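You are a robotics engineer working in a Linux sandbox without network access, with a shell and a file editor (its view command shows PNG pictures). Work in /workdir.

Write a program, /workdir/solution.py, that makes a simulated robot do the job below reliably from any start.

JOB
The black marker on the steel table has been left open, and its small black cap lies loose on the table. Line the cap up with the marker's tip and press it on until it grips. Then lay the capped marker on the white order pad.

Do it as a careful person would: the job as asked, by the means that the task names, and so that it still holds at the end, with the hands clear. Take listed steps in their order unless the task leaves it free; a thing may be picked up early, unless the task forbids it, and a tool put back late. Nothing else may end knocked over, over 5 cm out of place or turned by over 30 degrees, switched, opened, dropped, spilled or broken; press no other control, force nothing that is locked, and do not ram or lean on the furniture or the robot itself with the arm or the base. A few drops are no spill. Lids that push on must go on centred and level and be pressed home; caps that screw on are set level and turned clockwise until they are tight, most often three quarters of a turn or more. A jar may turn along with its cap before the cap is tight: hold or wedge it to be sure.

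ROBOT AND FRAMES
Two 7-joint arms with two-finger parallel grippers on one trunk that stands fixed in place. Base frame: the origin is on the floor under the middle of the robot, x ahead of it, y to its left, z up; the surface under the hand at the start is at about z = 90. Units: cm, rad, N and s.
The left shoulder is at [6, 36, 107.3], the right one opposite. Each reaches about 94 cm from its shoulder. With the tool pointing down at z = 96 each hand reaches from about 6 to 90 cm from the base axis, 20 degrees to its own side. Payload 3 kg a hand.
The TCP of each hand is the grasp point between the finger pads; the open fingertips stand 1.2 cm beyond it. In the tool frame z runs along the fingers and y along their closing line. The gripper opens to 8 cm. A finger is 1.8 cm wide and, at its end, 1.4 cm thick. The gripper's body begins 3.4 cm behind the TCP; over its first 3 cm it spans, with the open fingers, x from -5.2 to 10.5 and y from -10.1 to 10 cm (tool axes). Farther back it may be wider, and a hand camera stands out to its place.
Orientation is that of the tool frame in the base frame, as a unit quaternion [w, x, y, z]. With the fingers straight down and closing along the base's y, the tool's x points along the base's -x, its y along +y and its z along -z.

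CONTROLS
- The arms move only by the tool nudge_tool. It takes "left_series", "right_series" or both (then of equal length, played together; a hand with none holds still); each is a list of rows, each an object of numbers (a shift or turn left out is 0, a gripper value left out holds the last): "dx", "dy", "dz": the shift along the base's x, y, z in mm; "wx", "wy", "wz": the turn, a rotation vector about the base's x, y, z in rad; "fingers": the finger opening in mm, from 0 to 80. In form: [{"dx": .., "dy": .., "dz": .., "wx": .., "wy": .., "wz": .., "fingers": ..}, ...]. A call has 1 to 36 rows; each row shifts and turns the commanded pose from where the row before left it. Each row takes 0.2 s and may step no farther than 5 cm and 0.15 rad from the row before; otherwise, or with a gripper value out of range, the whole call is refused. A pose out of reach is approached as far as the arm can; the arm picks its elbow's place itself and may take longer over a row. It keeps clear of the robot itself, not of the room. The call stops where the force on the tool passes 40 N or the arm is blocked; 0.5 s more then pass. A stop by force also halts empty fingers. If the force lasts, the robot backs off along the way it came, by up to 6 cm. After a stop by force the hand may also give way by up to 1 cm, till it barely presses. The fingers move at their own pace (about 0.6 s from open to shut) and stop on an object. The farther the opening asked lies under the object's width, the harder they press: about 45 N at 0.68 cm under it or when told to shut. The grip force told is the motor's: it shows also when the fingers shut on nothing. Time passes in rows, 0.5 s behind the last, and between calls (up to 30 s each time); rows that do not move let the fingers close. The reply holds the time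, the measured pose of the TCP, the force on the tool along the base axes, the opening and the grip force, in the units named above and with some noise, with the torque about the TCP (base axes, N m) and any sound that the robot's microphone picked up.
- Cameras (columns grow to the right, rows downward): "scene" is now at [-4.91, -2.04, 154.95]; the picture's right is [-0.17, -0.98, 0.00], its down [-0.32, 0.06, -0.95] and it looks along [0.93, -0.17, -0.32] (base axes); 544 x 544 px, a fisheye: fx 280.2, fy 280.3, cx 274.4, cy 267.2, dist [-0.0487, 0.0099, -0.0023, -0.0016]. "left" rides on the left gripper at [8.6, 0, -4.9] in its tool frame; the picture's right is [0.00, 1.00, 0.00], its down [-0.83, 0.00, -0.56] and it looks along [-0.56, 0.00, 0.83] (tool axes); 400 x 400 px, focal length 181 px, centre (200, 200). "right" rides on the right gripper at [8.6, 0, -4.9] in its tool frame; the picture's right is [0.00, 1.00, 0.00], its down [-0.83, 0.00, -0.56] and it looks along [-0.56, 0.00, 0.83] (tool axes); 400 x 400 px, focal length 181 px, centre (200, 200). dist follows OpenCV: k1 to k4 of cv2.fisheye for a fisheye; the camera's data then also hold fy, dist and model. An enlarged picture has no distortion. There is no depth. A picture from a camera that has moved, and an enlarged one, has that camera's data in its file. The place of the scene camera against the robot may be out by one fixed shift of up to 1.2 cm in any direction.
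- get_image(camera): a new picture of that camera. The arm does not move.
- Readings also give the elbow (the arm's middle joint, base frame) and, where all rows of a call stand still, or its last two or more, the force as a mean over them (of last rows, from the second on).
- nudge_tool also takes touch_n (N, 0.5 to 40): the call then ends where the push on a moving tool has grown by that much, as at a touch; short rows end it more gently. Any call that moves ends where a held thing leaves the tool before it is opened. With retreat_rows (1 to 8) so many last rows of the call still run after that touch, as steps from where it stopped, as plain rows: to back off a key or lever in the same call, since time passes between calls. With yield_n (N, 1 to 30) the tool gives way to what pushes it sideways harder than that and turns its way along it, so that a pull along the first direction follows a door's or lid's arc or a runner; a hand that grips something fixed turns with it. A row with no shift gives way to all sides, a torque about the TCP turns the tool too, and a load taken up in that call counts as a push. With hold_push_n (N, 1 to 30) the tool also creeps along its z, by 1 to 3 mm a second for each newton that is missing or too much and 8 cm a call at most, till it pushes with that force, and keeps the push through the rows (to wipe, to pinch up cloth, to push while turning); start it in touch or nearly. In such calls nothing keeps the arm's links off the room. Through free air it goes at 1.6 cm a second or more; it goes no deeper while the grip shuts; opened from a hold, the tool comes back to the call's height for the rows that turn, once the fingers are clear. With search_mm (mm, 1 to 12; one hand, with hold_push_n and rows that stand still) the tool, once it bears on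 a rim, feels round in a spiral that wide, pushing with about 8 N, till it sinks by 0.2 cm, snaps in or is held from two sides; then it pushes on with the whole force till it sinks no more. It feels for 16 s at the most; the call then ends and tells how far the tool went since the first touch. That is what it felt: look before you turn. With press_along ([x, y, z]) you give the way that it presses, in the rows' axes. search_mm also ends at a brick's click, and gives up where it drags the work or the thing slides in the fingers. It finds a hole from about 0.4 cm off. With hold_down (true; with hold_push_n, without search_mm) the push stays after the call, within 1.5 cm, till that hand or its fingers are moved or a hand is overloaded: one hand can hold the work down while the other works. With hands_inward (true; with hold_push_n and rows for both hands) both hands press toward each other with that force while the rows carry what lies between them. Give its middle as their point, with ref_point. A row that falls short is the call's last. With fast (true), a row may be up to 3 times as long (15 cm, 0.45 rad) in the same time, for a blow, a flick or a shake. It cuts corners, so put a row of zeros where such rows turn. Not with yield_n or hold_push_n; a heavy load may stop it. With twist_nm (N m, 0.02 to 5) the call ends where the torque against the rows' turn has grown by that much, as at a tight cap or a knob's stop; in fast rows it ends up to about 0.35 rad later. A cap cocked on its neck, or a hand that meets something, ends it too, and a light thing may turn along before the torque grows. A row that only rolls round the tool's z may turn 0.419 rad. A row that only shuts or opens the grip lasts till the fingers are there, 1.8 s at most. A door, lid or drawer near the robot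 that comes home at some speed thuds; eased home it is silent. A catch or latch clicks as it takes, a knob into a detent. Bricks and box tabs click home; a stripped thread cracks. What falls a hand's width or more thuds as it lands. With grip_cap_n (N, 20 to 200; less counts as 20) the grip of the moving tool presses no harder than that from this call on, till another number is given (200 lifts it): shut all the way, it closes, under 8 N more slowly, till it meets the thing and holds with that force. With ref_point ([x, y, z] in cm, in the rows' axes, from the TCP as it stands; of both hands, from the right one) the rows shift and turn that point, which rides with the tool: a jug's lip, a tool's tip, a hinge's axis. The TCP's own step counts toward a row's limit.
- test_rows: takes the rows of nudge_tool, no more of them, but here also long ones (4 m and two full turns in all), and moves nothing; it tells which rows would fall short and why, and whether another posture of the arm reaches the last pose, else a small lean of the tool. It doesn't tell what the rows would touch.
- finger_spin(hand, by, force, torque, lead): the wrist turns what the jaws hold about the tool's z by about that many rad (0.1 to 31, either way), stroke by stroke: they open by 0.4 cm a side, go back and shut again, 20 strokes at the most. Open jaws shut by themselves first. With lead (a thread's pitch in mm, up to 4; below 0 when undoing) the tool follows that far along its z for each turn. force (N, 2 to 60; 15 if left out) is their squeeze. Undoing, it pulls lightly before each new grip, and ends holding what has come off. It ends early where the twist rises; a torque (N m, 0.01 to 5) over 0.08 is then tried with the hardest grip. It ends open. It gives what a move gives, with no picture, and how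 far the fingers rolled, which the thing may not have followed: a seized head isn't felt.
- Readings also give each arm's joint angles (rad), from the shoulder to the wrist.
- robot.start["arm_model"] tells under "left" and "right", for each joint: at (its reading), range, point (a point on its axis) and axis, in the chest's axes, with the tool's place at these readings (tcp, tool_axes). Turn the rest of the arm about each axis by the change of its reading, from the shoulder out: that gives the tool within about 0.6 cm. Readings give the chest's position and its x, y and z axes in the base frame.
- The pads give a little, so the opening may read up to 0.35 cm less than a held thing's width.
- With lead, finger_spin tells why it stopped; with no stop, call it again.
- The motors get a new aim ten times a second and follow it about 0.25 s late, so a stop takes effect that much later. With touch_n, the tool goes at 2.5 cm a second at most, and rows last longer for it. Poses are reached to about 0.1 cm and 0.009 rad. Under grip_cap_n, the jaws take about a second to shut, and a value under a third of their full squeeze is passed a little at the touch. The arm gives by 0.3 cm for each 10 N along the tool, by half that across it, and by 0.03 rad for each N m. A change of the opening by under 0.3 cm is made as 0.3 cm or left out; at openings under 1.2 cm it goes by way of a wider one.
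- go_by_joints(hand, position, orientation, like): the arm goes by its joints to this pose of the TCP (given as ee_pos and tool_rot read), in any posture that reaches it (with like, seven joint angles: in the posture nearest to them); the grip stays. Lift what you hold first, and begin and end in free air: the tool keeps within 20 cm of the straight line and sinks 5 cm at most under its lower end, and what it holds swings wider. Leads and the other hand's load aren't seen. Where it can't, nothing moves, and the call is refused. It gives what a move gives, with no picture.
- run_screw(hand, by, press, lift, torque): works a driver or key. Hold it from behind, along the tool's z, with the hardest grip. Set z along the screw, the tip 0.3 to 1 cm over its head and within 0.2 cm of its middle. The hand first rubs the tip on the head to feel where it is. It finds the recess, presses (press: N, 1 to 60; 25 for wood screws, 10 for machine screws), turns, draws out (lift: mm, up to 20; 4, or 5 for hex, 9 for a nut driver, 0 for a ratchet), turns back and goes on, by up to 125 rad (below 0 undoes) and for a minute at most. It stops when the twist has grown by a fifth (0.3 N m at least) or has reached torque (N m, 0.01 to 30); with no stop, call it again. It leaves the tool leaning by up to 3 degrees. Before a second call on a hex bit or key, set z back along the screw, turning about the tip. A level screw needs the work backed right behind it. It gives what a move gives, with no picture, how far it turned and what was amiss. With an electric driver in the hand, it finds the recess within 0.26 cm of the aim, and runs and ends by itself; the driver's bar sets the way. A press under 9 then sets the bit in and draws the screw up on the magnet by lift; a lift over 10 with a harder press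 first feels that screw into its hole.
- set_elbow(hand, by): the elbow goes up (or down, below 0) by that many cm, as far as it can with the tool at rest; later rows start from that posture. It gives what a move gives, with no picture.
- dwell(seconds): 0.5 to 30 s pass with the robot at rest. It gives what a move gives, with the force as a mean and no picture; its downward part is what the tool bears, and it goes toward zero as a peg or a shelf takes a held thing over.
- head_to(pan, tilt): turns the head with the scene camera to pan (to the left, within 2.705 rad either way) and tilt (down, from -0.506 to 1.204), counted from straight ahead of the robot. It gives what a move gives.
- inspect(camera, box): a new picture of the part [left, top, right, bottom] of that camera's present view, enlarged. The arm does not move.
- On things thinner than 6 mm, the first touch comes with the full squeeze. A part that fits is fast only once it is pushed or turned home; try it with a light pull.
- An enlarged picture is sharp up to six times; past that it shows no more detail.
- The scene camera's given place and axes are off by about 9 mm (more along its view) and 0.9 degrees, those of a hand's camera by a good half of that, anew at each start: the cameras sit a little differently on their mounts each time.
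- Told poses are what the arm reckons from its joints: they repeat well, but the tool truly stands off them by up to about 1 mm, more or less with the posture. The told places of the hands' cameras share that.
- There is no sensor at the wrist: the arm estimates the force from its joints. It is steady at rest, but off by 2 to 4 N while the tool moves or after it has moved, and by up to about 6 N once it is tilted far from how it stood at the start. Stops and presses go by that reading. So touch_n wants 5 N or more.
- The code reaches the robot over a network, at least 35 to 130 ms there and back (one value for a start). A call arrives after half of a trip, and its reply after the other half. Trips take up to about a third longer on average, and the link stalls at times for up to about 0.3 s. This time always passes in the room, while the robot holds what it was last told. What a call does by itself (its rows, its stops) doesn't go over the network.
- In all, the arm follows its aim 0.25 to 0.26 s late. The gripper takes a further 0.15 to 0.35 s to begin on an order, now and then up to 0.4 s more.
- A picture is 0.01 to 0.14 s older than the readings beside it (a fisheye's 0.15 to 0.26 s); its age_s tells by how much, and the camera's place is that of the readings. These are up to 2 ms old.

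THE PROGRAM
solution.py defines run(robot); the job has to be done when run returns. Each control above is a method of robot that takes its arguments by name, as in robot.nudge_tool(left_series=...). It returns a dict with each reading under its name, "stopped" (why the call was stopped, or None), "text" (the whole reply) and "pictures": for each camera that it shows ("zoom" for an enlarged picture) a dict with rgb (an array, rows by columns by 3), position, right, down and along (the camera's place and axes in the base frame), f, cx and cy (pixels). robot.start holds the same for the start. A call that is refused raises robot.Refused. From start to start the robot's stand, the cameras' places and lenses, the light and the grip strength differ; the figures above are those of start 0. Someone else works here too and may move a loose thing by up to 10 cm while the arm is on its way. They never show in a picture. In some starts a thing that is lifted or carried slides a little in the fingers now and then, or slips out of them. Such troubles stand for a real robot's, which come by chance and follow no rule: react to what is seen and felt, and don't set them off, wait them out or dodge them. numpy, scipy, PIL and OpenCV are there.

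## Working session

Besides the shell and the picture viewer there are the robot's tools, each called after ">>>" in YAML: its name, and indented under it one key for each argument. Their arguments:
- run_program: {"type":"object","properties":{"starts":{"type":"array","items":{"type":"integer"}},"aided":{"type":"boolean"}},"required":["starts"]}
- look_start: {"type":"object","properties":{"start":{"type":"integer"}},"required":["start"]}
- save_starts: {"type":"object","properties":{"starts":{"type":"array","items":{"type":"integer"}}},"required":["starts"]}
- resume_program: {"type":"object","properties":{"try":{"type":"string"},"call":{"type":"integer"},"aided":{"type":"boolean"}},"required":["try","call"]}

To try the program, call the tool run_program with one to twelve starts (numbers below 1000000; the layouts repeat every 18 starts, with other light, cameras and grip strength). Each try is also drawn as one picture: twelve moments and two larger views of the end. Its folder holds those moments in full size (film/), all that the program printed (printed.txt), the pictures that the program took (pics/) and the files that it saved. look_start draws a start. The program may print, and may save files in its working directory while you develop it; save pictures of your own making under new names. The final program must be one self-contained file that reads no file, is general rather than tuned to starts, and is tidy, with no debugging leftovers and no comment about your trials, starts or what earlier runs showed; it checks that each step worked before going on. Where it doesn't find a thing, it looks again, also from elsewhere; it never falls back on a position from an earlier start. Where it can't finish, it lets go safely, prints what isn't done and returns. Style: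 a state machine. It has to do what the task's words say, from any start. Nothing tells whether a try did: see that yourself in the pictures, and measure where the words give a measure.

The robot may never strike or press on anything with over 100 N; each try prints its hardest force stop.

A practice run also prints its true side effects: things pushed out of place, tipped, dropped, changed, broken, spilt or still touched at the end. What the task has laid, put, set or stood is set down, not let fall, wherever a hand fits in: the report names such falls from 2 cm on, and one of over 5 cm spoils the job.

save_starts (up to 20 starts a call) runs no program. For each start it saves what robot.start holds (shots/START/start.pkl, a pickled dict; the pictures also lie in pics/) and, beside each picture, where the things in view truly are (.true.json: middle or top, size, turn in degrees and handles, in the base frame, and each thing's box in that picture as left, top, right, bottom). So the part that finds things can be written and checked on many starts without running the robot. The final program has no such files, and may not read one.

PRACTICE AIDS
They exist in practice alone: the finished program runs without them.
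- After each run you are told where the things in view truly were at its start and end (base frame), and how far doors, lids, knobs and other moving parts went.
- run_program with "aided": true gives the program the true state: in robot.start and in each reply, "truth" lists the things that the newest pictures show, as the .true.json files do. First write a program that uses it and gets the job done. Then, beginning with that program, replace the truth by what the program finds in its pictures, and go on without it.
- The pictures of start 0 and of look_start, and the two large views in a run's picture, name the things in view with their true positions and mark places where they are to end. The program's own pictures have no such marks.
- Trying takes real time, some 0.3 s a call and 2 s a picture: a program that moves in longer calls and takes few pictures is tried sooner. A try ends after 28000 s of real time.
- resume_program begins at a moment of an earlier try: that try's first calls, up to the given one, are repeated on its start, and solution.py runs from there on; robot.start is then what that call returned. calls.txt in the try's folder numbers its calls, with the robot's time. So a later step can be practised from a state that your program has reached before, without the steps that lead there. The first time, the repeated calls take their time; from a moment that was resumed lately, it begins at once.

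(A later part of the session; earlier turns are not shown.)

>>> run_program:
  starts: [130,131,135,136,137,138]
  aided: true

```text
start 130: the program ran to its end; ended at 226 s after 211 calls; force stops 0; side effects: none; picture: runs/030_start130/film.png
truly, at the start (base frame, cm): marker middle [74.3, -9.5, 90.7], turned -78.0 degrees; order pad middle [70.8, 11.8, 90.7], turned -66.0 degrees; side wall panel middle [56.6, -27.9, 92.5], turned to -0.0 degrees (shut 80.0, open 0.0); side wall panel middle [56.8, -27.8, 92.5], turned to -0.0 degrees (shut 80.0, open 0.0); side wall panel middle [56.7, -28.2, 92.3], turned to -0.0 degrees (shut 80.0, open 0.0); side wall panel middle [56.5, -28.4, 92.3], turned to 0.0 degrees (shut 80.0, open 0.0); corner tab middle [48.5, -31.7, 92.5], turned to 0.0 degrees (shut 89.0, open 0.0); box lid middle [67.9, 33.2, 96.1], turned to 98.4 degrees (shut 98.0, open 0.0); corner tab middle [48.3, -32.0, 92.5], turned to 0.0 degrees (shut 89.0, open 0.0); corner tab middle [48.7, -32.1, 92.4], turned to 0.0 degrees (shut 89.0, open 0.0); corner tab middle [48.2, -32.5, 92.3], turned to 0.0 degrees (shut 89.0, open 0.0); corner tab middle [64.8, -23.5, 92.5], turned to 0.0 degrees (shut 89.0, open 0.0); fried-chicken box middle [70.8, 34.4, 95.9], turned -67.0 degrees; blue-backed box blank middle [62.3, -39.0, 92.5], turned -63.0 degrees; front wall panel middle [54.1, -43.1, 92.5], turned to 0.0 degrees (shut 83.0, open 0.0); front wall panel middle [54.0, -43.4, 92.3], turned to 0.0 degrees (shut 83.0, open 0.0)
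truly, at the end (base frame, cm): marker middle [68.4, 13.1, 91.5], turned -81.0 degrees; order pad middle [70.8, 11.9, 90.7], turned -66.0 degrees; corner tab middle [48.3, -32.0, 92.5], turned to 0.0 degrees (shut 89.0, open 0.0); corner tab middle [48.5, -31.7, 92.5], turned to 0.0 degrees (shut 89.0, open 0.0); corner tab middle [48.2, -32.5, 92.3], turned to 0.0 degrees (shut 89.0, open 0.0); side wall panel middle [56.6, -27.9, 92.5], turned to -0.0 degrees (shut 80.0, open 0.0); side wall panel middle [56.8, -27.8, 92.5], turned to -0.0 degrees (shut 80.0, open 0.0); front wall panel middle [54.1, -43.1, 92.5], turned to 0.0 degrees (shut 83.0, open 0.0); front wall panel middle [54.0, -43.4, 92.3], turned to 0.0 degrees (shut 83.0, open 0.0); box lid middle [67.9, 33.2, 96.1], turned to 98.4 degrees (shut 98.0, open 0.0); blue-backed box blank middle [62.3, -39.0, 92.5], turned -63.0 degrees; corner tab middle [64.8, -23.5, 92.5], turned to 0.0 degrees (shut 89.0, open 0.0); fried-chicken box middle [70.8, 34.4, 95.9], turned -67.0 degrees; stiff spare blank middle [68.6, -36.1, 92.2], turned -62.0 degrees; stiff spare blank middle [68.4, -35.8, 91.9], turned -62.0 degrees; stiff spare blank middle [68.5, -36.1, 92.0], turned -63.0 degrees
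truly, parts that move: side wall panel turns from 80 (shut) to 0 (open) degrees: -0 at the start, -0 to -0 on the way, -0 at the end; side wall panel turns from 80 (shut) to 0 (open) degrees: -0 at the start, -0 to -0 on the way, -0 at the end; side wall panel turns from 80 (shut) to 0 (open) degrees: -0 at the start, -0 to -0 on the way, -0 at the end; side wall panel turns from 80 (shut) to 0 (open) degrees: 0 at the start, 0 to 0 on the way, 0 at the end; corner tab turns from 89 (shut) to 0 (open) degrees: 0 at the start, 0 to 0 on the way, 0 at the end; box lid turns from 98 (shut) to 0 (open) degrees: 98.4 at the start, 98.4 to 98.4 on the way, 98.4 at the end; corner tab turns from 89 (shut) to 0 (open) degrees: 0 at the start, 0 to 0 on the way, 0 at the end; corner tab turns from 89 (shut) to 0 (open) degrees: 0 at the start, 0 to 0 on the way, 0 at the end

start 131: the program ran to its end; ended at 469 s after 506 calls; force stops 0; side effects: none; picture: runs/030_start131/film.png
truly, at the start (base frame, cm): marker middle [69.3, -9.5, 90.7], turned -78.0 degrees; order pad middle [65.8, 11.8, 90.7], turned -66.0 degrees; box lid middle [62.9, 33.2, 96.1], turned to 98.4 degrees (shut 98.0, open 0.0); side wall panel middle [51.6, -27.9, 92.5], turned to -0.0 degrees (shut 80.0, open 0.0); side wall panel middle [51.8, -27.8, 92.5], turned to -0.0 degrees (shut 80.0, open 0.0); side wall panel middle [51.5, -28.4, 92.3], turned to 0.0 degrees (shut 80.0, open 0.0); corner tab middle [59.8, -23.5, 92.5], turned to 0.0 degrees (shut 89.0, open 0.0); fried-chicken box middle [65.8, 34.4, 95.9], turned -67.0 degrees; corner tab middle [43.5, -31.7, 92.5], turned to 0.0 degrees (shut 89.0, open 0.0); corner tab middle [43.3, -32.0, 92.5], turned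 to 0.0 degrees (shut 89.0, open 0.0); corner tab middle [43.7, -32.1, 92.4], turned to 0.0 degrees (shut 89.0, open 0.0); corner tab middle [43.2, -32.5, 92.3], turned to 0.0 degrees (shut 89.0, open 0.0); lid side flap middle [67.7, -19.8, 92.5], turned to -0.0 degrees (shut 101.0, open 0.0); blue-backed box blank middle [57.3, -39.0, 92.5], turned -63.0 degrees; stiff spare blank middle [63.4, -35.9, 91.9], turned -62.0 degrees; back wall panel middle [65.4, -34.8, 92.5], turned to -0.1 degrees (shut 83.0, open 0.0)
truly, at the end (base frame, cm): marker middle [63.7, 10.8, 91.5], turned -102.0 degrees; order pad middle [65.7, 11.7, 90.7], turned -66.0 degrees; corner tab middle [43.3, -32.0, 92.5], turned to 0.0 degrees (shut 89.0, open 0.0); corner tab middle [43.5, -31.7, 92.5], turned to 0.0 degrees (shut 89.0, open 0.0); corner tab middle [43.2, -32.5, 92.3], turned to 0.0 degrees (shut 89.0, open 0.0); side wall panel middle [51.6, -27.9, 92.5], turned to -0.0 degrees (shut 80.0, open 0.0); side wall panel middle [51.8, -27.8, 92.5], turned to -0.0 degrees (shut 80.0, open 0.0); box lid middle [62.9, 33.2, 96.1], turned to 98.4 degrees (shut 98.0, open 0.0); front wall panel middle [49.1, -43.1, 92.5], turned to 0.0 degrees (shut 83.0, open 0.0); front wall panel middle [49.0, -43.5, 92.3], turned to 0.0 degrees (shut 83.0, open 0.0); blue-backed box blank middle [57.3, -39.0, 92.5], turned -63.0 degrees; fried-chicken box middle [65.8, 34.4, 95.9], turned -67.0 degrees; corner tab middle [59.8, -23.5, 92.5], turned to 0.0 degrees (shut 89.0, open 0.0); stiff spare blank middle [63.6, -36.1, 92.2], turned -62.0 degrees; stiff spare blank middle [63.5, -36.1, 92.0], turned -63.0 degrees; stiff spare blank middle [63.4, -35.9, 91.9], turned -62.0 degrees
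truly, parts that move: box lid turns from 98 (shut) to 0 (open) degrees: 98.4 at the start, 98.4 to 98.4 on the way, 98.4 at the end; side wall panel turns from 80 (shut) to 0 (open) degrees: -0 at the start, -0 to -0 on the way, -0 at the end; side wall panel turns from 80 (shut) to 0 (open) degrees: -0 at the start, -0 to -0 on the way, -0 at the end; side wall panel turns from 80 (shut) to 0 (open) degrees: 0 at the start, 0 to 0 on the way, 0 at the end; corner tab turns from 89 (shut) to 0 (open) degrees: 0 at the start, 0 to 0 on the way, 0 at the end; corner tab turns from 89 (shut) to 0 (open) degrees: 0 at the start, 0 to 0 on the way, 0 at the end; corner tab turns from 89 (shut) to 0 (open) degrees: 0 at the start, 0 to 0 on the way, 0 at the end; corner tab turns from 89 (shut) to 0 (open) degrees: 0 at the start, 0 to 0 on the way, 0 at the end

start 135: the program ran to its end; ended at 243 s after 253 calls; force stops 0; side effects: none; picture: runs/030_start135/film.png
truly, at the start (base frame, cm): marker middle [69.3, -14.5, 90.7], turned -78.0 degrees; order pad middle [65.8, 6.8, 90.7], turned -66.0 degrees; side wall panel middle [51.8, -32.8, 92.5], turned to -0.0 degrees (shut 80.0, open 0.0); side wall panel middle [51.6, -32.9, 92.5], turned to -0.0 degrees (shut 80.0, open 0.0); corner tab middle [59.8, -28.5, 92.5], turned to 0.0 degrees (shut 89.0, open 0.0); side wall panel middle [51.5, -33.4, 92.3], turned to 0.0 degrees (shut 80.0, open 0.0); corner tab middle [60.0, -28.4, 92.5], turned to -0.0 degrees (shut 89.0, open 0.0); box lid middle [62.9, 28.2, 96.1], turned to 98.4 degrees (shut 98.0, open 0.0); corner tab middle [43.5, -36.7, 92.5], turned to 0.0 degrees (shut 89.0, open 0.0); corner tab middle [43.7, -37.1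, 92.4], turned to 0.0 degrees (shut 89.0, open 0.0); corner tab middle [43.3, -37.0, 92.5], turned to 0.0 degrees (shut 89.0, open 0.0); corner tab middle [43.2, -37.5, 92.3], turned to 0.0 degrees (shut 89.0, open 0.0); lid side flap middle [67.8, -24.8, 92.5], turned to -0.0 degrees (shut 101.0, open 0.0); lid side flap middle [67.6, -25.1, 92.3], turned to 0.0 degrees (shut 101.0, open 0.0); marker cap middle [62.1, -11.0, 92.1], turned -90.0 degrees; fried-chicken box middle [65.8, 29.4, 95.9], turned -67.0 degrees
truly, at the end (base frame, cm): marker middle [64.6, 5.9, 91.5], turned 88.0 degrees; order pad middle [66.0, 6.8, 90.7], turned -66.0 degrees; corner tab middle [43.3, -37.0, 92.5], turned to 0.0 degrees (shut 89.0, open 0.0); corner tab middle [43.5, -36.7, 92.5], turned to 0.0 degrees (shut 89.0, open 0.0); side wall panel middle [51.6, -32.9, 92.5], turned to -0.0 degrees (shut 80.0, open 0.0); side wall panel middle [51.8, -32.8, 92.5], turned to -0.0 degrees (shut 80.0, open 0.0); corner tab middle [43.2, -37.5, 92.3], turned to 0.0 degrees (shut 89.0, open 0.0); box lid middle [62.9, 28.2, 96.1], turned to 98.4 degrees (shut 98.0, open 0.0); corner tab middle [59.8, -28.5, 92.5], turned to 0.0 degrees (shut 89.0, open 0.0); front wall panel middle [49.1, -48.1, 92.5], turned to 0.0 degrees (shut 83.0, open 0.0); blue-backed box blank middle [57.3, -44.0, 92.5], turned -63.0 degrees; fried-chicken box middle [65.8, 29.4, 95.9], turned -67.0 degrees; front wall panel middle [49.0, -48.4, 92.3], turned to 0.0 degrees (shut 83.0, open 0.0); stiff spare blank middle [63.6, -41.1, 92.2], turned -62.0 degrees; stiff spare blank middle [63.4, -40.8, 91.9], turned -62.0 degrees; stiff spare blank middle [63.5, -41.1, 92.0], turned -63.0 degrees
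truly, parts that move: side wall panel turns from 80 (shut) to 0 (open) degrees: -0 at the start, -0 to -0 on the way, -0 at the end; side wall panel turns from 80 (shut) to 0 (open) degrees: -0 at the start, -0 to -0 on the way, -0 at the end; corner tab turns from 89 (shut) to 0 (open) degrees: 0 at the start, 0 to 0 on the way, 0 at the end; side wall panel turns from 80 (shut) to 0 (open) degrees: 0 at the start, 0 to 0 on the way, 0 at the end; corner tab turns from 89 (shut) to 0 (open) degrees: -0 at the start, -0 to -0 on the way, -0 at the end; box lid turns from 98 (shut) to 0 (open) degrees: 98.4 at the start, 98.4 to 98.4 on the way, 98.4 at the end; corner tab turns from 89 (shut) to 0 (open) degrees: 0 at the start, 0 to 0 on the way, 0 at the end; corner tab turns from 89 (shut) to 0 (open) degrees: 0 at the start, 0 to 0 on the way, 0 at the end

start 136: the program ran to its end; ended at 257 s after 235 calls; force stops 0; side effects: none; picture: runs/030_start136/film.png
truly, at the start (base frame, cm): marker middle [74.3, -9.5, 90.7], turned -78.0 degrees; order pad middle [70.8, 11.8, 90.7], turned -66.0 degrees; corner tab middle [64.8, -23.5, 92.5], turned to 0.0 degrees (shut 89.0, open 0.0); corner tab middle [65.0, -23.5, 92.5], turned to -0.0 degrees (shut 89.0, open 0.0); side wall panel middle [56.8, -27.8, 92.5], turned to -0.0 degrees (shut 80.0, open 0.0); side wall panel middle [56.6, -27.9, 92.5], turned to -0.0 degrees (shut 80.0, open 0.0); side wall panel middle [57.1, -28.1, 92.4], turned to -0.0 degrees (shut 80.0, open 0.0); side wall panel middle [56.5, -28.4, 92.3], turned to 0.0 degrees (shut 80.0, open 0.0); lid side flap middle [72.7, -19.8, 92.5], turned to -0.0 degrees (shut 101.0, open 0.0); lid side flap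 middle [72.6, -20.1, 92.3], turned to 0.0 degrees (shut 101.0, open 0.0); lid side flap middle [73.0, -20.4, 92.3], turned to -0.0 degrees (shut 101.0, open 0.0); back wall panel middle [70.4, -34.8, 92.5], turned to -0.1 degrees (shut 83.0, open 0.0); stiff spare blank middle [68.6, -35.8, 92.0], turned -61.0 degrees; stiff spare blank middle [68.4, -35.9, 91.9], turned -62.0 degrees; stiff spare blank middle [68.7, -35.9, 91.8], turned -64.0 degrees; stiff spare blank middle [68.5, -35.7, 91.2], turned -62.0 degrees
truly, at the end (base frame, cm): marker middle [69.7, 10.8, 91.5], turned 87.0 degrees; order pad middle [70.7, 11.8, 90.7], turned -66.0 degrees; corner tab middle [48.3, -32.0, 92.5], turned to 0.0 degrees (shut 89.0, open 0.0); corner tab middle [48.5, -31.7, 92.5], turned to 0.0 degrees (shut 89.0, open 0.0); corner tab middle [48.2, -32.5, 92.3], turned to 0.0 degrees (shut 89.0, open 0.0); side wall panel middle [56.6, -27.9, 92.5], turned to -0.0 degrees (shut 80.0, open 0.0); side wall panel middle [56.8, -27.8, 92.5], turned to -0.0 degrees (shut 80.0, open 0.0); front wall panel middle [54.1, -43.1, 92.5], turned to 0.0 degrees (shut 83.0, open 0.0); front wall panel middle [54.0, -43.5, 92.3], turned to 0.0 degrees (shut 83.0, open 0.0); box lid middle [67.9, 33.2, 96.1], turned to 98.4 degrees (shut 98.0, open 0.0); blue-backed box blank middle [62.3, -39.0, 92.5], turned -63.0 degrees; corner tab middle [64.8, -23.5, 92.5], turned to 0.0 degrees (shut 89.0, open 0.0); fried-chicken box middle [70.8, 34.4, 95.9], turned -67.0 degrees; stiff spare blank middle [68.6, -36.1, 92.2], turned -62.0 degrees; stiff spare blank middle [68.4, -35.9, 91.9], turned -62.0 degrees; stiff spare blank middle [68.5, -36.1, 92.0], turned -63.0 degrees
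truly, parts that move: corner tab turns from 89 (shut) to 0 (open) degrees: 0 at the start, 0 to 0 on the way, 0 at the end; corner tab turns from 89 (shut) to 0 (open) degrees: -0 at the start, -0 to -0 on the way, -0 at the end; side wall panel turns from 80 (shut) to 0 (open) degrees: -0 at the start, -0 to -0 on the way, -0 at the end; side wall panel turns from 80 (shut) to 0 (open) degrees: -0 at the start, -0 to -0 on the way, -0 at the end; side wall panel turns from 80 (shut) to 0 (open) degrees: -0 at the start, -0 to -0 on the way, -0 at the end; side wall panel turns from 80 (shut) to 0 (open) degrees: 0 at the start, 0 to 0 on the way, 0 at the end; lid side flap turns from 101 (shut) to 0 (open) degrees: -0 at the start, -0 to -0 on the way, -0 at the end; lid side flap turns from 101 (shut) to 0 (open) degrees: 0 at the start, 0 to 0 on the way, 0 at the end

start 137: the program ran to its end; ended at 446 s after 406 calls; force stops 0; side effects: none; picture: runs/030_start137/film.png
truly, at the start (base frame, cm): marker middle [69.3, -9.5, 90.7], turned -78.0 degrees; order pad middle [65.8, 11.8, 90.7], turned -66.0 degrees; corner tab middle [59.8, -23.5, 92.5], turned to 0.0 degrees (shut 89.0, open 0.0); corner tab middle [60.0, -23.5, 92.5], turned to -0.0 degrees (shut 89.0, open 0.0); corner tab middle [59.9, -24.0, 92.3], turned to -0.0 degrees (shut 89.0, open 0.0); corner tab middle [59.6, -23.9, 92.3], turned to 0.0 degrees (shut 89.0, open 0.0); lid side flap middle [67.7, -19.8, 92.5], turned to -0.0 degrees (shut 101.0, open 0.0); lid side flap middle [67.6, -20.1, 92.3], turned to 0.0 degrees (shut 101.0, open 0.0); lid side flap middle [68.0, -20.4, 92.3], turned to -0.0 degrees (shut 101.0, open 0.0); side wall panel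 middle [51.8, -27.8, 92.5], turned to -0.0 degrees (shut 80.0, open 0.0); side wall panel middle [52.1, -28.1, 92.4], turned to -0.0 degrees (shut 80.0, open 0.0); side wall panel middle [51.6, -27.9, 92.5], turned to -0.0 degrees (shut 80.0, open 0.0); back wall panel middle [65.4, -34.8, 92.5], turned to -0.1 degrees (shut 83.0, open 0.0); box lid middle [74.1, -30.3, 92.5], turned to 0.0 degrees (shut 97.0, open 0.0); stiff spare blank middle [63.6, -36.1, 92.2], turned -62.0 degrees; stiff spare blank middle [63.6, -35.8, 92.0], turned -61.0 degrees
truly, at the end (base frame, cm): marker middle [63.8, 11.3, 91.6], turned -89.0 degrees; order pad middle [65.6, 11.8, 90.7], turned -67.0 degrees; corner tab middle [43.3, -32.0, 92.5], turned to 0.0 degrees (shut 89.0, open 0.0); corner tab middle [43.5, -31.7, 92.5], turned to 0.0 degrees (shut 89.0, open 0.0); corner tab middle [43.2, -32.5, 92.3], turned to 0.0 degrees (shut 89.0, open 0.0); side wall panel middle [51.6, -27.9, 92.5], turned to -0.0 degrees (shut 80.0, open 0.0); side wall panel middle [51.8, -27.8, 92.5], turned to -0.0 degrees (shut 80.0, open 0.0); side wall panel middle [51.5, -28.4, 92.3], turned to 0.0 degrees (shut 80.0, open 0.0); box lid middle [62.9, 33.2, 96.1], turned to 98.4 degrees (shut 98.0, open 0.0); front wall panel middle [49.1, -43.1, 92.5], turned to 0.0 degrees (shut 83.0, open 0.0); front wall panel middle [49.0, -43.5, 92.3], turned to 0.0 degrees (shut 83.0, open 0.0); blue-backed box blank middle [57.3, -39.0, 92.5], turned -63.0 degrees; fried-chicken box middle [65.8, 34.4, 95.9], turned -67.0 degrees; corner tab middle [59.8, -23.5, 92.5], turned to 0.0 degrees (shut 89.0, open 0.0); corner tab middle [60.0, -23.5, 92.5], turned to -0.0 degrees (shut 89.0, open 0.0);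 stiff spare blank middle [63.6, -36.1, 92.2], turned -62.0 degrees
truly, parts that move: corner tab turns from 89 (shut) to 0 (open) degrees: 0 at the start, 0 to 0 on the way, 0 at the end; corner tab turns from 89 (shut) to 0 (open) degrees: -0 at the start, -0 to -0 on the way, -0 at the end; corner tab turns from 89 (shut) to 0 (open) degrees: -0 at the start, -0 to -0 on the way, -0 at the end; corner tab turns from 89 (shut) to 0 (open) degrees: 0 at the start, 0 to 0 on the way, 0 at the end; lid side flap turns from 101 (shut) to 0 (open) degrees: -0 at the start, -0 to -0 on the way, -0 at the end; lid side flap turns from 101 (shut) to 0 (open) degrees: 0 at the start, 0 to 0 on the way, 0 at the end; lid side flap turns from 101 (shut) to 0 (open) degrees: -0 at the start, -0 to -0 on the way, -0 at the end; side wall panel turns from 80 (shut) to 0 (open) degrees: -0 at the start, -0 to -0 on the way, -0 at the end

start 138: the program ran to its end; ended at 241 s after 234 calls; force stops 0; side effects: none; picture: runs/030_start138/film.png
truly, at the start (base frame, cm): marker middle [74.3, -9.5, 90.7], turned -78.0 degrees; order pad middle [70.8, 11.8, 90.7], turned -66.0 degrees; box lid middle [67.9, 33.2, 96.1], turned to 98.4 degrees (shut 98.0, open 0.0); fried-chicken box middle [70.8, 34.4, 95.9], turned -67.0 degrees; side wall panel middle [56.6, -27.9, 92.5], turned to -0.0 degrees (shut 80.0, open 0.0); side wall panel middle [56.8, -27.8, 92.5], turned to -0.0 degrees (shut 80.0, open 0.0); side wall panel middle [56.5, -28.4, 92.3], turned to 0.0 degrees (shut 80.0, open 0.0); corner tab middle [48.5, -31.7, 92.5], turned to 0.0 degrees (shut 89.0, open 0.0); corner tab middle [48.3, -32.0, 92.5], turned to 0.0 degrees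 (shut 89.0, open 0.0); corner tab middle [48.7, -32.1, 92.4], turned to 0.0 degrees (shut 89.0, open 0.0); corner tab middle [48.2, -32.5, 92.3], turned to 0.0 degrees (shut 89.0, open 0.0); corner tab middle [64.8, -23.5, 92.5], turned to 0.0 degrees (shut 89.0, open 0.0); marker cap middle [67.1, -6.0, 92.1], turned -90.0 degrees; lid side flap middle [72.7, -19.8, 92.5], turned to -0.0 degrees (shut 101.0, open 0.0); blue-backed box blank middle [62.3, -39.0, 92.5], turned -63.0 degrees; fried-chicken box middle [85.4, 40.0, 98.2], turned 54.0 degrees
truly, at the end (base frame, cm): marker middle [68.6, 11.2, 91.5], turned -95.0 degrees; order pad middle [70.8, 11.8, 90.7], turned -66.0 degrees; corner tab middle [48.3, -32.0, 92.5], turned to 0.0 degrees (shut 89.0, open 0.0); corner tab middle [48.5, -31.7, 92.5], turned to 0.0 degrees (shut 89.0, open 0.0); corner tab middle [48.2, -32.5, 92.3], turned to 0.0 degrees (shut 89.0, open 0.0); side wall panel middle [56.6, -27.9, 92.5], turned to -0.0 degrees (shut 80.0, open 0.0); side wall panel middle [56.8, -27.8, 92.5], turned to -0.0 degrees (shut 80.0, open 0.0); front wall panel middle [54.1, -43.1, 92.5], turned to 0.0 degrees (shut 83.0, open 0.0); front wall panel middle [54.0, -43.5, 92.3], turned to 0.0 degrees (shut 83.0, open 0.0); box lid middle [67.9, 33.2, 96.1], turned to 98.4 degrees (shut 98.0, open 0.0); blue-backed box blank middle [62.3, -39.0, 92.5], turned -63.0 degrees; corner tab middle [64.8, -23.5, 92.5], turned to 0.0 degrees (shut 89.0, open 0.0); fried-chicken box middle [70.8, 34.4, 95.9], turned -67.0 degrees; stiff spare blank middle [68.6, -36.1, 92.2], turned -62.0 degrees; stiff spare blank middle [68.4, -35.9, 91.9], turned -62.0 degrees; stiff spare blank middle [68.5, -36.1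, 92.0], turned -63.0 degrees
truly, parts that move: box lid turns from 98 (shut) to 0 (open) degrees: 98.4 at the start, 98.4 to 98.4 on the way, 98.4 at the end; side wall panel turns from 80 (shut) to 0 (open) degrees: -0 at the start, -0 to -0 on the way, -0 at the end; side wall panel turns from 80 (shut) to 0 (open) degrees: -0 at the start, -0 to -0 on the way, -0 at the end; side wall panel turns from 80 (shut) to 0 (open) degrees: 0 at the start, 0 to 0 on the way, 0 at the end; corner tab turns from 89 (shut) to 0 (open) degrees: 0 at the start, 0 to 0 on the way, 0 at the end; corner tab turns from 89 (shut) to 0 (open) degrees: 0 at the start, 0 to 0 on the way, 0 at the end; corner tab turns from 89 (shut) to 0 (open) degrees: 0 at the start, 0 to 0 on the way, 0 at the end; corner tab turns from 89 (shut) to 0 (open) degrees: 0 at the start, 0 to 0 on the way, 0 at the end
```

```bash
cd /workdir && ls && wc -l src/*.py && cat build.sh && cat src/a_geometry.py src/b_fit.py
```

```text
base.py
build.sh
cal.pkl
cloud.pkl
collect.py
dat.py
dev.py
devlog.py
kin.py
lg.sh
meas.py
mont.py
pics
runs
sc_capped.py
sc_drop.py
sc_line.py
sc_neg.py
sc_slot.py
shots
solution.py
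src
start0
t_bot.py
t_cal.py
t_capfit.py
t_dbg.py
t_dbg2.py
t_feat.py
t_find.py
t_find2.py
t_finger.py
t_finger2.py
t_ghost.py
t_grasp.py
t_hand.py
t_held.py
t_lab.py
t_list.py
t_loc.py
t_map.py
t_meas.py
t_meas2.py
t_moved.py
t_moves.py
t_mprof.py
t_pad.py
t_plan.py
t_plan2.py
t_prof.py
t_relocate.py
t_room.py
t_sc.py
t_sc2.py
t_sc3.py
t_set.py
t_show.py
t_slot.py
t_st.py
t_tilt.py
t_v.py
t_v2.py
v.png
   87 src/a_geometry.py
  243 src/b_fit.py
  309 src/c_find.py
   86 src/d_held.py
   79 src/d_room.py
  124 src/e_poses.py
  139 src/f_arms.py
  305 src/g_skills.py
  301 src/h_job.py
 1673 total
#!/bin/bash
# build.sh [final | scenario file]
cd /workdir
if [ "$1" = final ]; then cat src/*.py > solution.py; else cat src/*.py devlog.py $1 > solution.py; fi
python -c "import ast;ast.parse(open('solution.py').read())" && python -B -c "import solution" && wc -l solution.py
"""Caps the open marker and lays it on the order pad.

The left hand takes the cap and the right hand the marker. Every position comes from the cameras:
the outlines of the parts are fitted to the edges in the pictures, and what stands around them is
mapped by stereo. The state machine is the class Job at the end.

Units are cm, rad and N; a pose is a 4 x 4 matrix.
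"""
from collections import Counter, namedtuple
from contextlib import suppress
from copy import copy
from enum import Enum, auto
from functools import lru_cache
from itertools import product

import cv2
import numpy as np
from scipy import ndimage
from scipy.spatial import cKDTree
from scipy.spatial.transform import Rotation

# ---------------------------------------------------------------------------------------------
# Poses
# ---------------------------------------------------------------------------------------------
X, Y, Z = np.eye(3)


def unit(vectors):
    return vectors / np.maximum(np.linalg.norm(vectors, axis=-1, keepdims=True), 1e-9)


def pose(position=(0, 0, 0), rotation=np.eye(3)):
    matrix = np.eye(4)
    matrix[:3, :3], matrix[:3, 3] = rotation, position
    return matrix


def turn(vector):
    return pose(rotation=Rotation.from_rotvec(vector).as_matrix())


def motion(six):
    """A shift by the first three numbers with a turn by the last three."""
    return pose(six[:3]) @ turn(six[3:6])


def aimed(position, z_axis, x_axis):
    """The pose with this z axis whose x axis comes nearest to the given one."""
    z_axis = unit(np.asarray(z_axis, float))
    x_axis = unit(x_axis - z_axis * (x_axis @ z_axis))
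    return pose(position, np.column_stack([x_axis, np.cross(z_axis, x_axis), z_axis]))


def level(heading):
    return np.array([np.cos(heading), np.sin(heading), 0.0])


def heading_of(vector):
    return np.arctan2(vector[1], vector[0])


def inverse(matrix):
    return pose(-matrix[:3, :3].T @ matrix[:3, 3], matrix[:3, :3].T)


def moved(matrix, points):
    return np.asarray(points) @ matrix[:3, :3].T + matrix[:3, 3]


def turn_between(start, end):
    return Rotation.from_matrix(end[:3, :3] @ start[:3, :3].T).as_rotvec()


def near(one, other, distance, angle):
    return (np.linalg.norm(one[:3, 3] - other[:3, 3]) < distance
            and np.linalg.norm(turn_between(one, other)) < angle)


def grid(*ranges):
    """All combinations of the given values, one in each row."""
    return np.stack(np.meshgrid(*ranges, indexing='ij'), -1).reshape(-1, len(ranges)).astype(float)


def span(low, high, step):
    return np.linspace(low, high, int(np.ceil((high - low) / step - 1e-6)) + 1)


# ---------------------------------------------------------------------------------------------
# Pictures, and the fitting of outlines to them
# ---------------------------------------------------------------------------------------------
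Outline = namedtuple('Outline', 'points across darker')
Outline.__doc__ = """Points on edges, the directions across them, and whether the side behind is darker (1),
brighter (-1) or either (0)."""


def blurred(image, sigma):
    return cv2.GaussianBlur(image, (0, 0), sigma)


def sampled(image, pixels):
    """The image's values at these places (any array of column, row); zero outside it."""
    flat = pixels.reshape(-1, 2).astype(np.float32)
    rows = np.pad(flat, ((0, 1000 - len(flat) % 1000), (0, 0))).reshape(-1, 1000, 2)
    values = cv2.remap(image, rows, None, cv2.INTER_LINEAR)
    return values.reshape(-1, *image.shape[2:])[:len(flat)].reshape(pixels.shape[:-1] + image.shape[2:])


class View:
    """One picture and the pose of the camera that took it."""

    def __init__(self, picture, camera):
        self.camera = camera
        self.focal = picture['f']
        self.centre = np.array([picture['cx'], picture['cy']]) - 0.5
        self.rgb = blurred(np.asarray(picture['rgb'], np.float32)[..., :3], 0.9)
        self.size = np.array(self.rgb.shape[1::-1])
        self.grey = self.rgb.mean(2)
        d_row, d_column = np.gradient(self.rgb, axis=(0, 1))
        energy = (d_row ** 2 + d_column ** 2).mean(2)
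        self.noise = max(0.3, np.sqrt(np.percentile(energy, 35)))
        slopes = np.dstack([d_column.mean(2), d_row.mean(2)]) * np.sqrt(energy)[..., None]
        directions = np.dstack([(d_column ** 2 - d_row ** 2).mean(2), 2 * (d_column * d_row).mean(2), slopes])
        self.directions = directions / (energy + (2 + 2 * self.noise) ** 2)[..., None]
        self.softened = {}

    @property
    def eye(self):
        return self.camera[:3, 3]

    def project(self, points):
        local = (points - self.eye) @ self.camera[:3, :3]
        return self.centre + self.focal * local[..., :2] / np.maximum(local[..., 2:], 0.5)

    def shows(self, pixels, border=3):
        return ((pixels > border) & (pixels < self.size - 1 - border)).all(-1)

    def pixels_per_cm(self, point):
        return self.focal / max((point - self.eye) @ self.camera[:3, 2], 1.0)

    def trace(self, outline, placed):
        """Where a placed outline lies in the picture, and its normals there."""
        points = moved(placed, outline.points)
        across = outline.across @ placed[:3, :3].T
        along = unit(np.cross(across, points - self.eye))
        pixels = self.project(points)
        normals = unit(self.project(points + 0.01 * along) - pixels) @ [[0, 1], [-1, 0]]
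        outward = ((self.project(points + 0.01 * across) - pixels) * normals).sum(-1, keepdims=True)
        return pixels, normals * np.sign(outward)

    def support(self, outline, placed, shifts, slack):
        """For each shift of the outline, how well edges of the same direction run within slack cm of it."""
        if not len(outline.points):
            return np.zeros(len(shifts))
        points = moved(placed, outline.points)
        sigma = max(1, round(slack * self.pixels_per_cm(points.mean(0))))
        if sigma not in self.softened:
            soft = blurred(self.directions, sigma) - 0.7 * blurred(self.directions, 3 * sigma)
            self.softened[sigma] = soft * np.sqrt(sigma)
        nx, ny = self.trace(outline, placed)[1].T
        found = sampled(self.softened[sigma], self.project(points + shifts[:, None]))
        wanted = np.column_stack([nx * nx - ny * ny, 2 * nx * ny, outline.darker * nx, outline.darker * ny])
        return (found * wanted).sum(2).mean(1)

    def edges_near(self, outline, placed, reach):
        """For each point of the outline, the best edge within reach cm: pixel, normal and weight."""
        pixels, normals = self.trace(outline, placed)
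        reach = max(2.5, reach * self.pixels_per_cm(moved(placed, outline.points.mean(0))))
        steps = np.arange(-int(reach) - 3, int(reach) + 4)
        beside = (normals @ [[0, 1], [-1, 0]])[:, None, None] * np.array([-3, -1.5, 0, 1.5, 3])[:, None]
        places = (pixels[:, None] + normals[:, None] * steps[:, None])[:, :, None] + beside
        profile = sampled(self.rgb, places).mean(2)
        slope = (profile[:, 2:] - profile[:, :-2]) / 2
        strength = np.sqrt((slope ** 2).mean(2))
        before, peak, after = strength[:, :-2], strength[:, 1:-1], strength[:, 2:]
        steps = steps[2:-2]
        quality = peak / (peak + 1.5 + 2 * self.noise) * (peak >= before) * (peak > after)
        quality *= (peak > 0.5 + self.noise) & self.shows(places[:, 2:-2, 2])
        quality *= np.where(slope[:, 1:-1].mean(2) * outline.darker[:, None] < 0, 0.5, 1.0)
        best = np.arange(len(pixels)), (quality * np.exp(-0.7 * (steps / reach) ** 2)).argmax(1)
        bend = np.minimum(before[best] - 2 * peak[best] + after[best], -1e-6)
        offset = steps[best[1]] + np.clip(0.5 * (before[best] - after[best]) / bend, -0.5, 0.5)
        return pixels + normals * offset[:, None], normals, quality[best] * self.shows(pixels)


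Sighting = namedtuple('Sighting', 'view shape placed')


def outlines_of(sightings, blockers=()):
    """The visible outline of each sighting; the others in its view and the blockers may hide parts."""
    outlines = []
    for sighting in sightings:
        others = [(other.shape, other.placed) for other in sightings
                  if other.view is sighting.view and other is not sighting]
        outline = sighting.shape.outline(moved(inverse(sighting.placed), sighting.view.eye))
        points = moved(sighting.placed, outline.points)
        seen = sighting.view.shows(sighting.view.project(points))
        rays = points[:, None] + unit(sighting.view.eye - points)[:, None] * span(0.2, 9, 0.25)[:, None]
        for shape, placed in others + list(blockers):
            seen &= ~shape.contains(moved(inverse(placed), rays), 0.04).any(1)
        outlines.append(Outline(*(part[seen] for part in outline)))
    return outlines


def fit(sightings_at, spread, reaches, blockers=(), start=0.0):
    """Finds the numbers for which sightings_at(numbers) lies on the pictures' edges.

    spread says how far from zero each number is expected, and reaches how far edges are sought in each
    round. Also returns, for each sighting, the share of its outline that found an edge.
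    """
    spread = np.asarray(spread, float)
    numbers = np.zeros(len(spread)) + start
    for reach in reaches:
        sightings = sightings_at(numbers)
        outlines = outlines_of(sightings, blockers)
        used = [k for k, outline in enumerate(outlines) if len(outline.points) >= 5]
        if not used:
            return numbers, np.zeros(len(sightings))
        edges = [sightings[k].view.edges_near(outlines[k], sightings[k].placed, reach) for k in used]
        owner = np.concatenate([np.full(len(outlines[k].points), k) for k in used])
        targets, normals, weights = (np.concatenate(part) for part in zip(*edges))
        scale = np.array([max(0.7, 0.25 * reach * s.view.pixels_per_cm(s.placed[:3, 3])) for s in sightings])[owner]

        def misses(values):
            now = sightings_at(values)
            pixels = [now[k].view.project(moved(now[k].placed, outlines[k].points)) for k in used]
            return ((np.concatenate(pixels) - targets) * normals).sum(1) / scale

        miss = misses(numbers)
        slopes = np.column_stack([(misses(numbers + step) - miss) / 0.01 for step in 0.01 * np.diag(spread)])
        change = np.zeros(len(spread))
        for _ in range(6):
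            weighted = slopes.T * (0.5 * weights / (1 + (miss + slopes @ change) ** 2 / 2))
            change = -np.linalg.solve(weighted @ slopes + np.eye(len(spread)), weighted @ miss + numbers / spread)
        numbers = numbers + change * spread
    on_edge = (np.abs(misses(numbers)) < 1.8) * np.minimum(1, weights / 0.4)
    return numbers, np.array([on_edge[owner == k].mean() if k in used else 0.0 for k in range(len(sightings))])


# ---------------------------------------------------------------------------------------------
# Shapes
# ---------------------------------------------------------------------------------------------
class Turned:
    """A body of revolution about its z axis, given as (z, radius) from the rear end to the working end.

    Its rings show as lines wherever they are in view, its blunt rings only against the background.
    """

    def __init__(self, profile, rings, bore=0.0, blunt=()):
        self.z, self.radius = np.array(profile, float).T
        self.bore = bore
        self.length = float(self.z[-1] - self.z[0])
        self.middle = (self.z[0] + self.z[-1]) / 2
        sides = []
        for (z0, r0), (z1, r1) in zip(profile, profile[1:]):
            count = int((z1 - z0) / 0.16)
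            sides += [(z0 + (z1 - z0) * t, r0 + (r1 - r0) * t, (r1 - r0) / (z1 - z0))
                      for t in (np.arange(count) + 0.5) / max(count, 1)]
        self.sides = np.array(sides)
        self.rings = np.array([(z, r, angle, (z, r) not in blunt) for z, r in [*rings, *blunt, (self.z[-1], bore)]
                               for angle in np.linspace(0, 2 * np.pi, int((72 if r == bore else 36) * r), endpoint=False)])

    def contains(self, points, margin=0.0):
        z = points[..., 2]
        within = (z > self.z[0] - margin) & (z < self.z[-1] + margin)
        return within & (np.hypot(points[..., 0], points[..., 1]) < np.interp(z, self.z, self.radius) + margin)

    def axis(self):
        return span(self.z[0], self.z[-1], 1.0)[:, None] * Z

    def distance(self, points):
        nearest = np.clip(points[..., 2:], self.z[0], self.z[-1]) * Z
        return np.linalg.norm(points - nearest, axis=-1) - self.radius.max()

    def outline(self, eye):
        z, radius, slope = np.tile(self.sides, (2, 1)).T
        cosine = (radius + slope * (eye[2] - z)) / max(np.hypot(eye[0], eye[1]), 1e-3)
        angle = heading_of(eye) + np.repeat([1, -1], len(self.sides)) * np.arccos(np.clip(cosine, -1, 1))
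        points = np.column_stack([radius * np.cos(angle), radius * np.sin(angle), z])[np.abs(cosine) < 1]
        along = np.column_stack([slope * np.cos(angle), slope * np.sin(angle), z * 0 + 1])[np.abs(cosine) < 1]
        z, radius, angle, sharp = self.rings.T
        on_ring = np.append(np.zeros(len(points), bool), sharp > 0)
        points = np.vstack([points, np.column_stack([radius * np.cos(angle), radius * np.sin(angle), z])])
        along = np.vstack([along, np.column_stack([-np.sin(angle), np.cos(angle), z * 0])])
        to_eye = unit(eye - points)
        across = unit(np.cross(along, to_eye))
        depths = 0.05 * np.arange(1, 36) + 0.004 * np.arange(1, 36) ** 2
        rays = points[:, None] + to_eye[:, None] * np.concatenate([depths, [0], -depths])[:, None]
        ahead, behind = (self.contains(rays + side * across[:, None]).any(1) for side in (0.06, -0.06))
        hidden = self.contains(rays[:, :len(depths)], -0.015).any(1)
        clear = ~hidden & (np.linalg.norm(np.cross(unit(along), to_eye), axis=1) > 0.25)
        seen = clear & (on_ring | (ahead != behind))
        on_bore = on_ring & np.isclose(np.hypot(*points.T[:2]), self.bore)
        darker = np.where(on_bore, np.sign((across * points)[:, :2].sum(1)), behind.astype(int) - ahead)
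        return Outline(points[seen], across[seen], darker[seen])


class Lines:
    """Straight edges, each given as start, end, the direction across it and which side is darker."""

    def __init__(self, lines, step):
        parts = [(np.add(start, t * np.subtract(end, start)), across, darker) for start, end, across, darker in lines
                 for t in np.linspace(0, 1, int(np.linalg.norm(np.subtract(end, start)) / step) + 1)]
        self.edges = Outline(*(np.array(part, float) for part in zip(*parts)))

    def contains(self, points, margin=0.0):
        return np.zeros(points.shape[:-1], bool)

    def outline(self, eye):
        return self.edges


class Boxes:
    """A solid made of boxes, each given as its ranges in x, y and z."""

    def __init__(self, boxes):
        self.boxes = np.array(boxes, float)

    def distance(self, points):
        gaps = [np.abs(points - box.mean(1)) - np.ptp(box, axis=1) / 2 for box in self.boxes]
        return np.min([np.linalg.norm(np.maximum(gap, 0), axis=-1) + np.minimum(gap.max(-1), 0) for gap in gaps], 0)

    def contains(self, points, margin=0.0):
        return np.any([((points >= box[:, 0] - margin) & (points <= box[:, 1] + margin)).all(-1)
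                       for box in self.boxes], 0)

    def surface(self, step):
        points = [(grid(*(span(low, high, step) for low, high in box)), box) for box in self.boxes]
        return np.vstack([p[np.isclose(p[:, :, None], box).any((1, 2))] for p, box in points])
```

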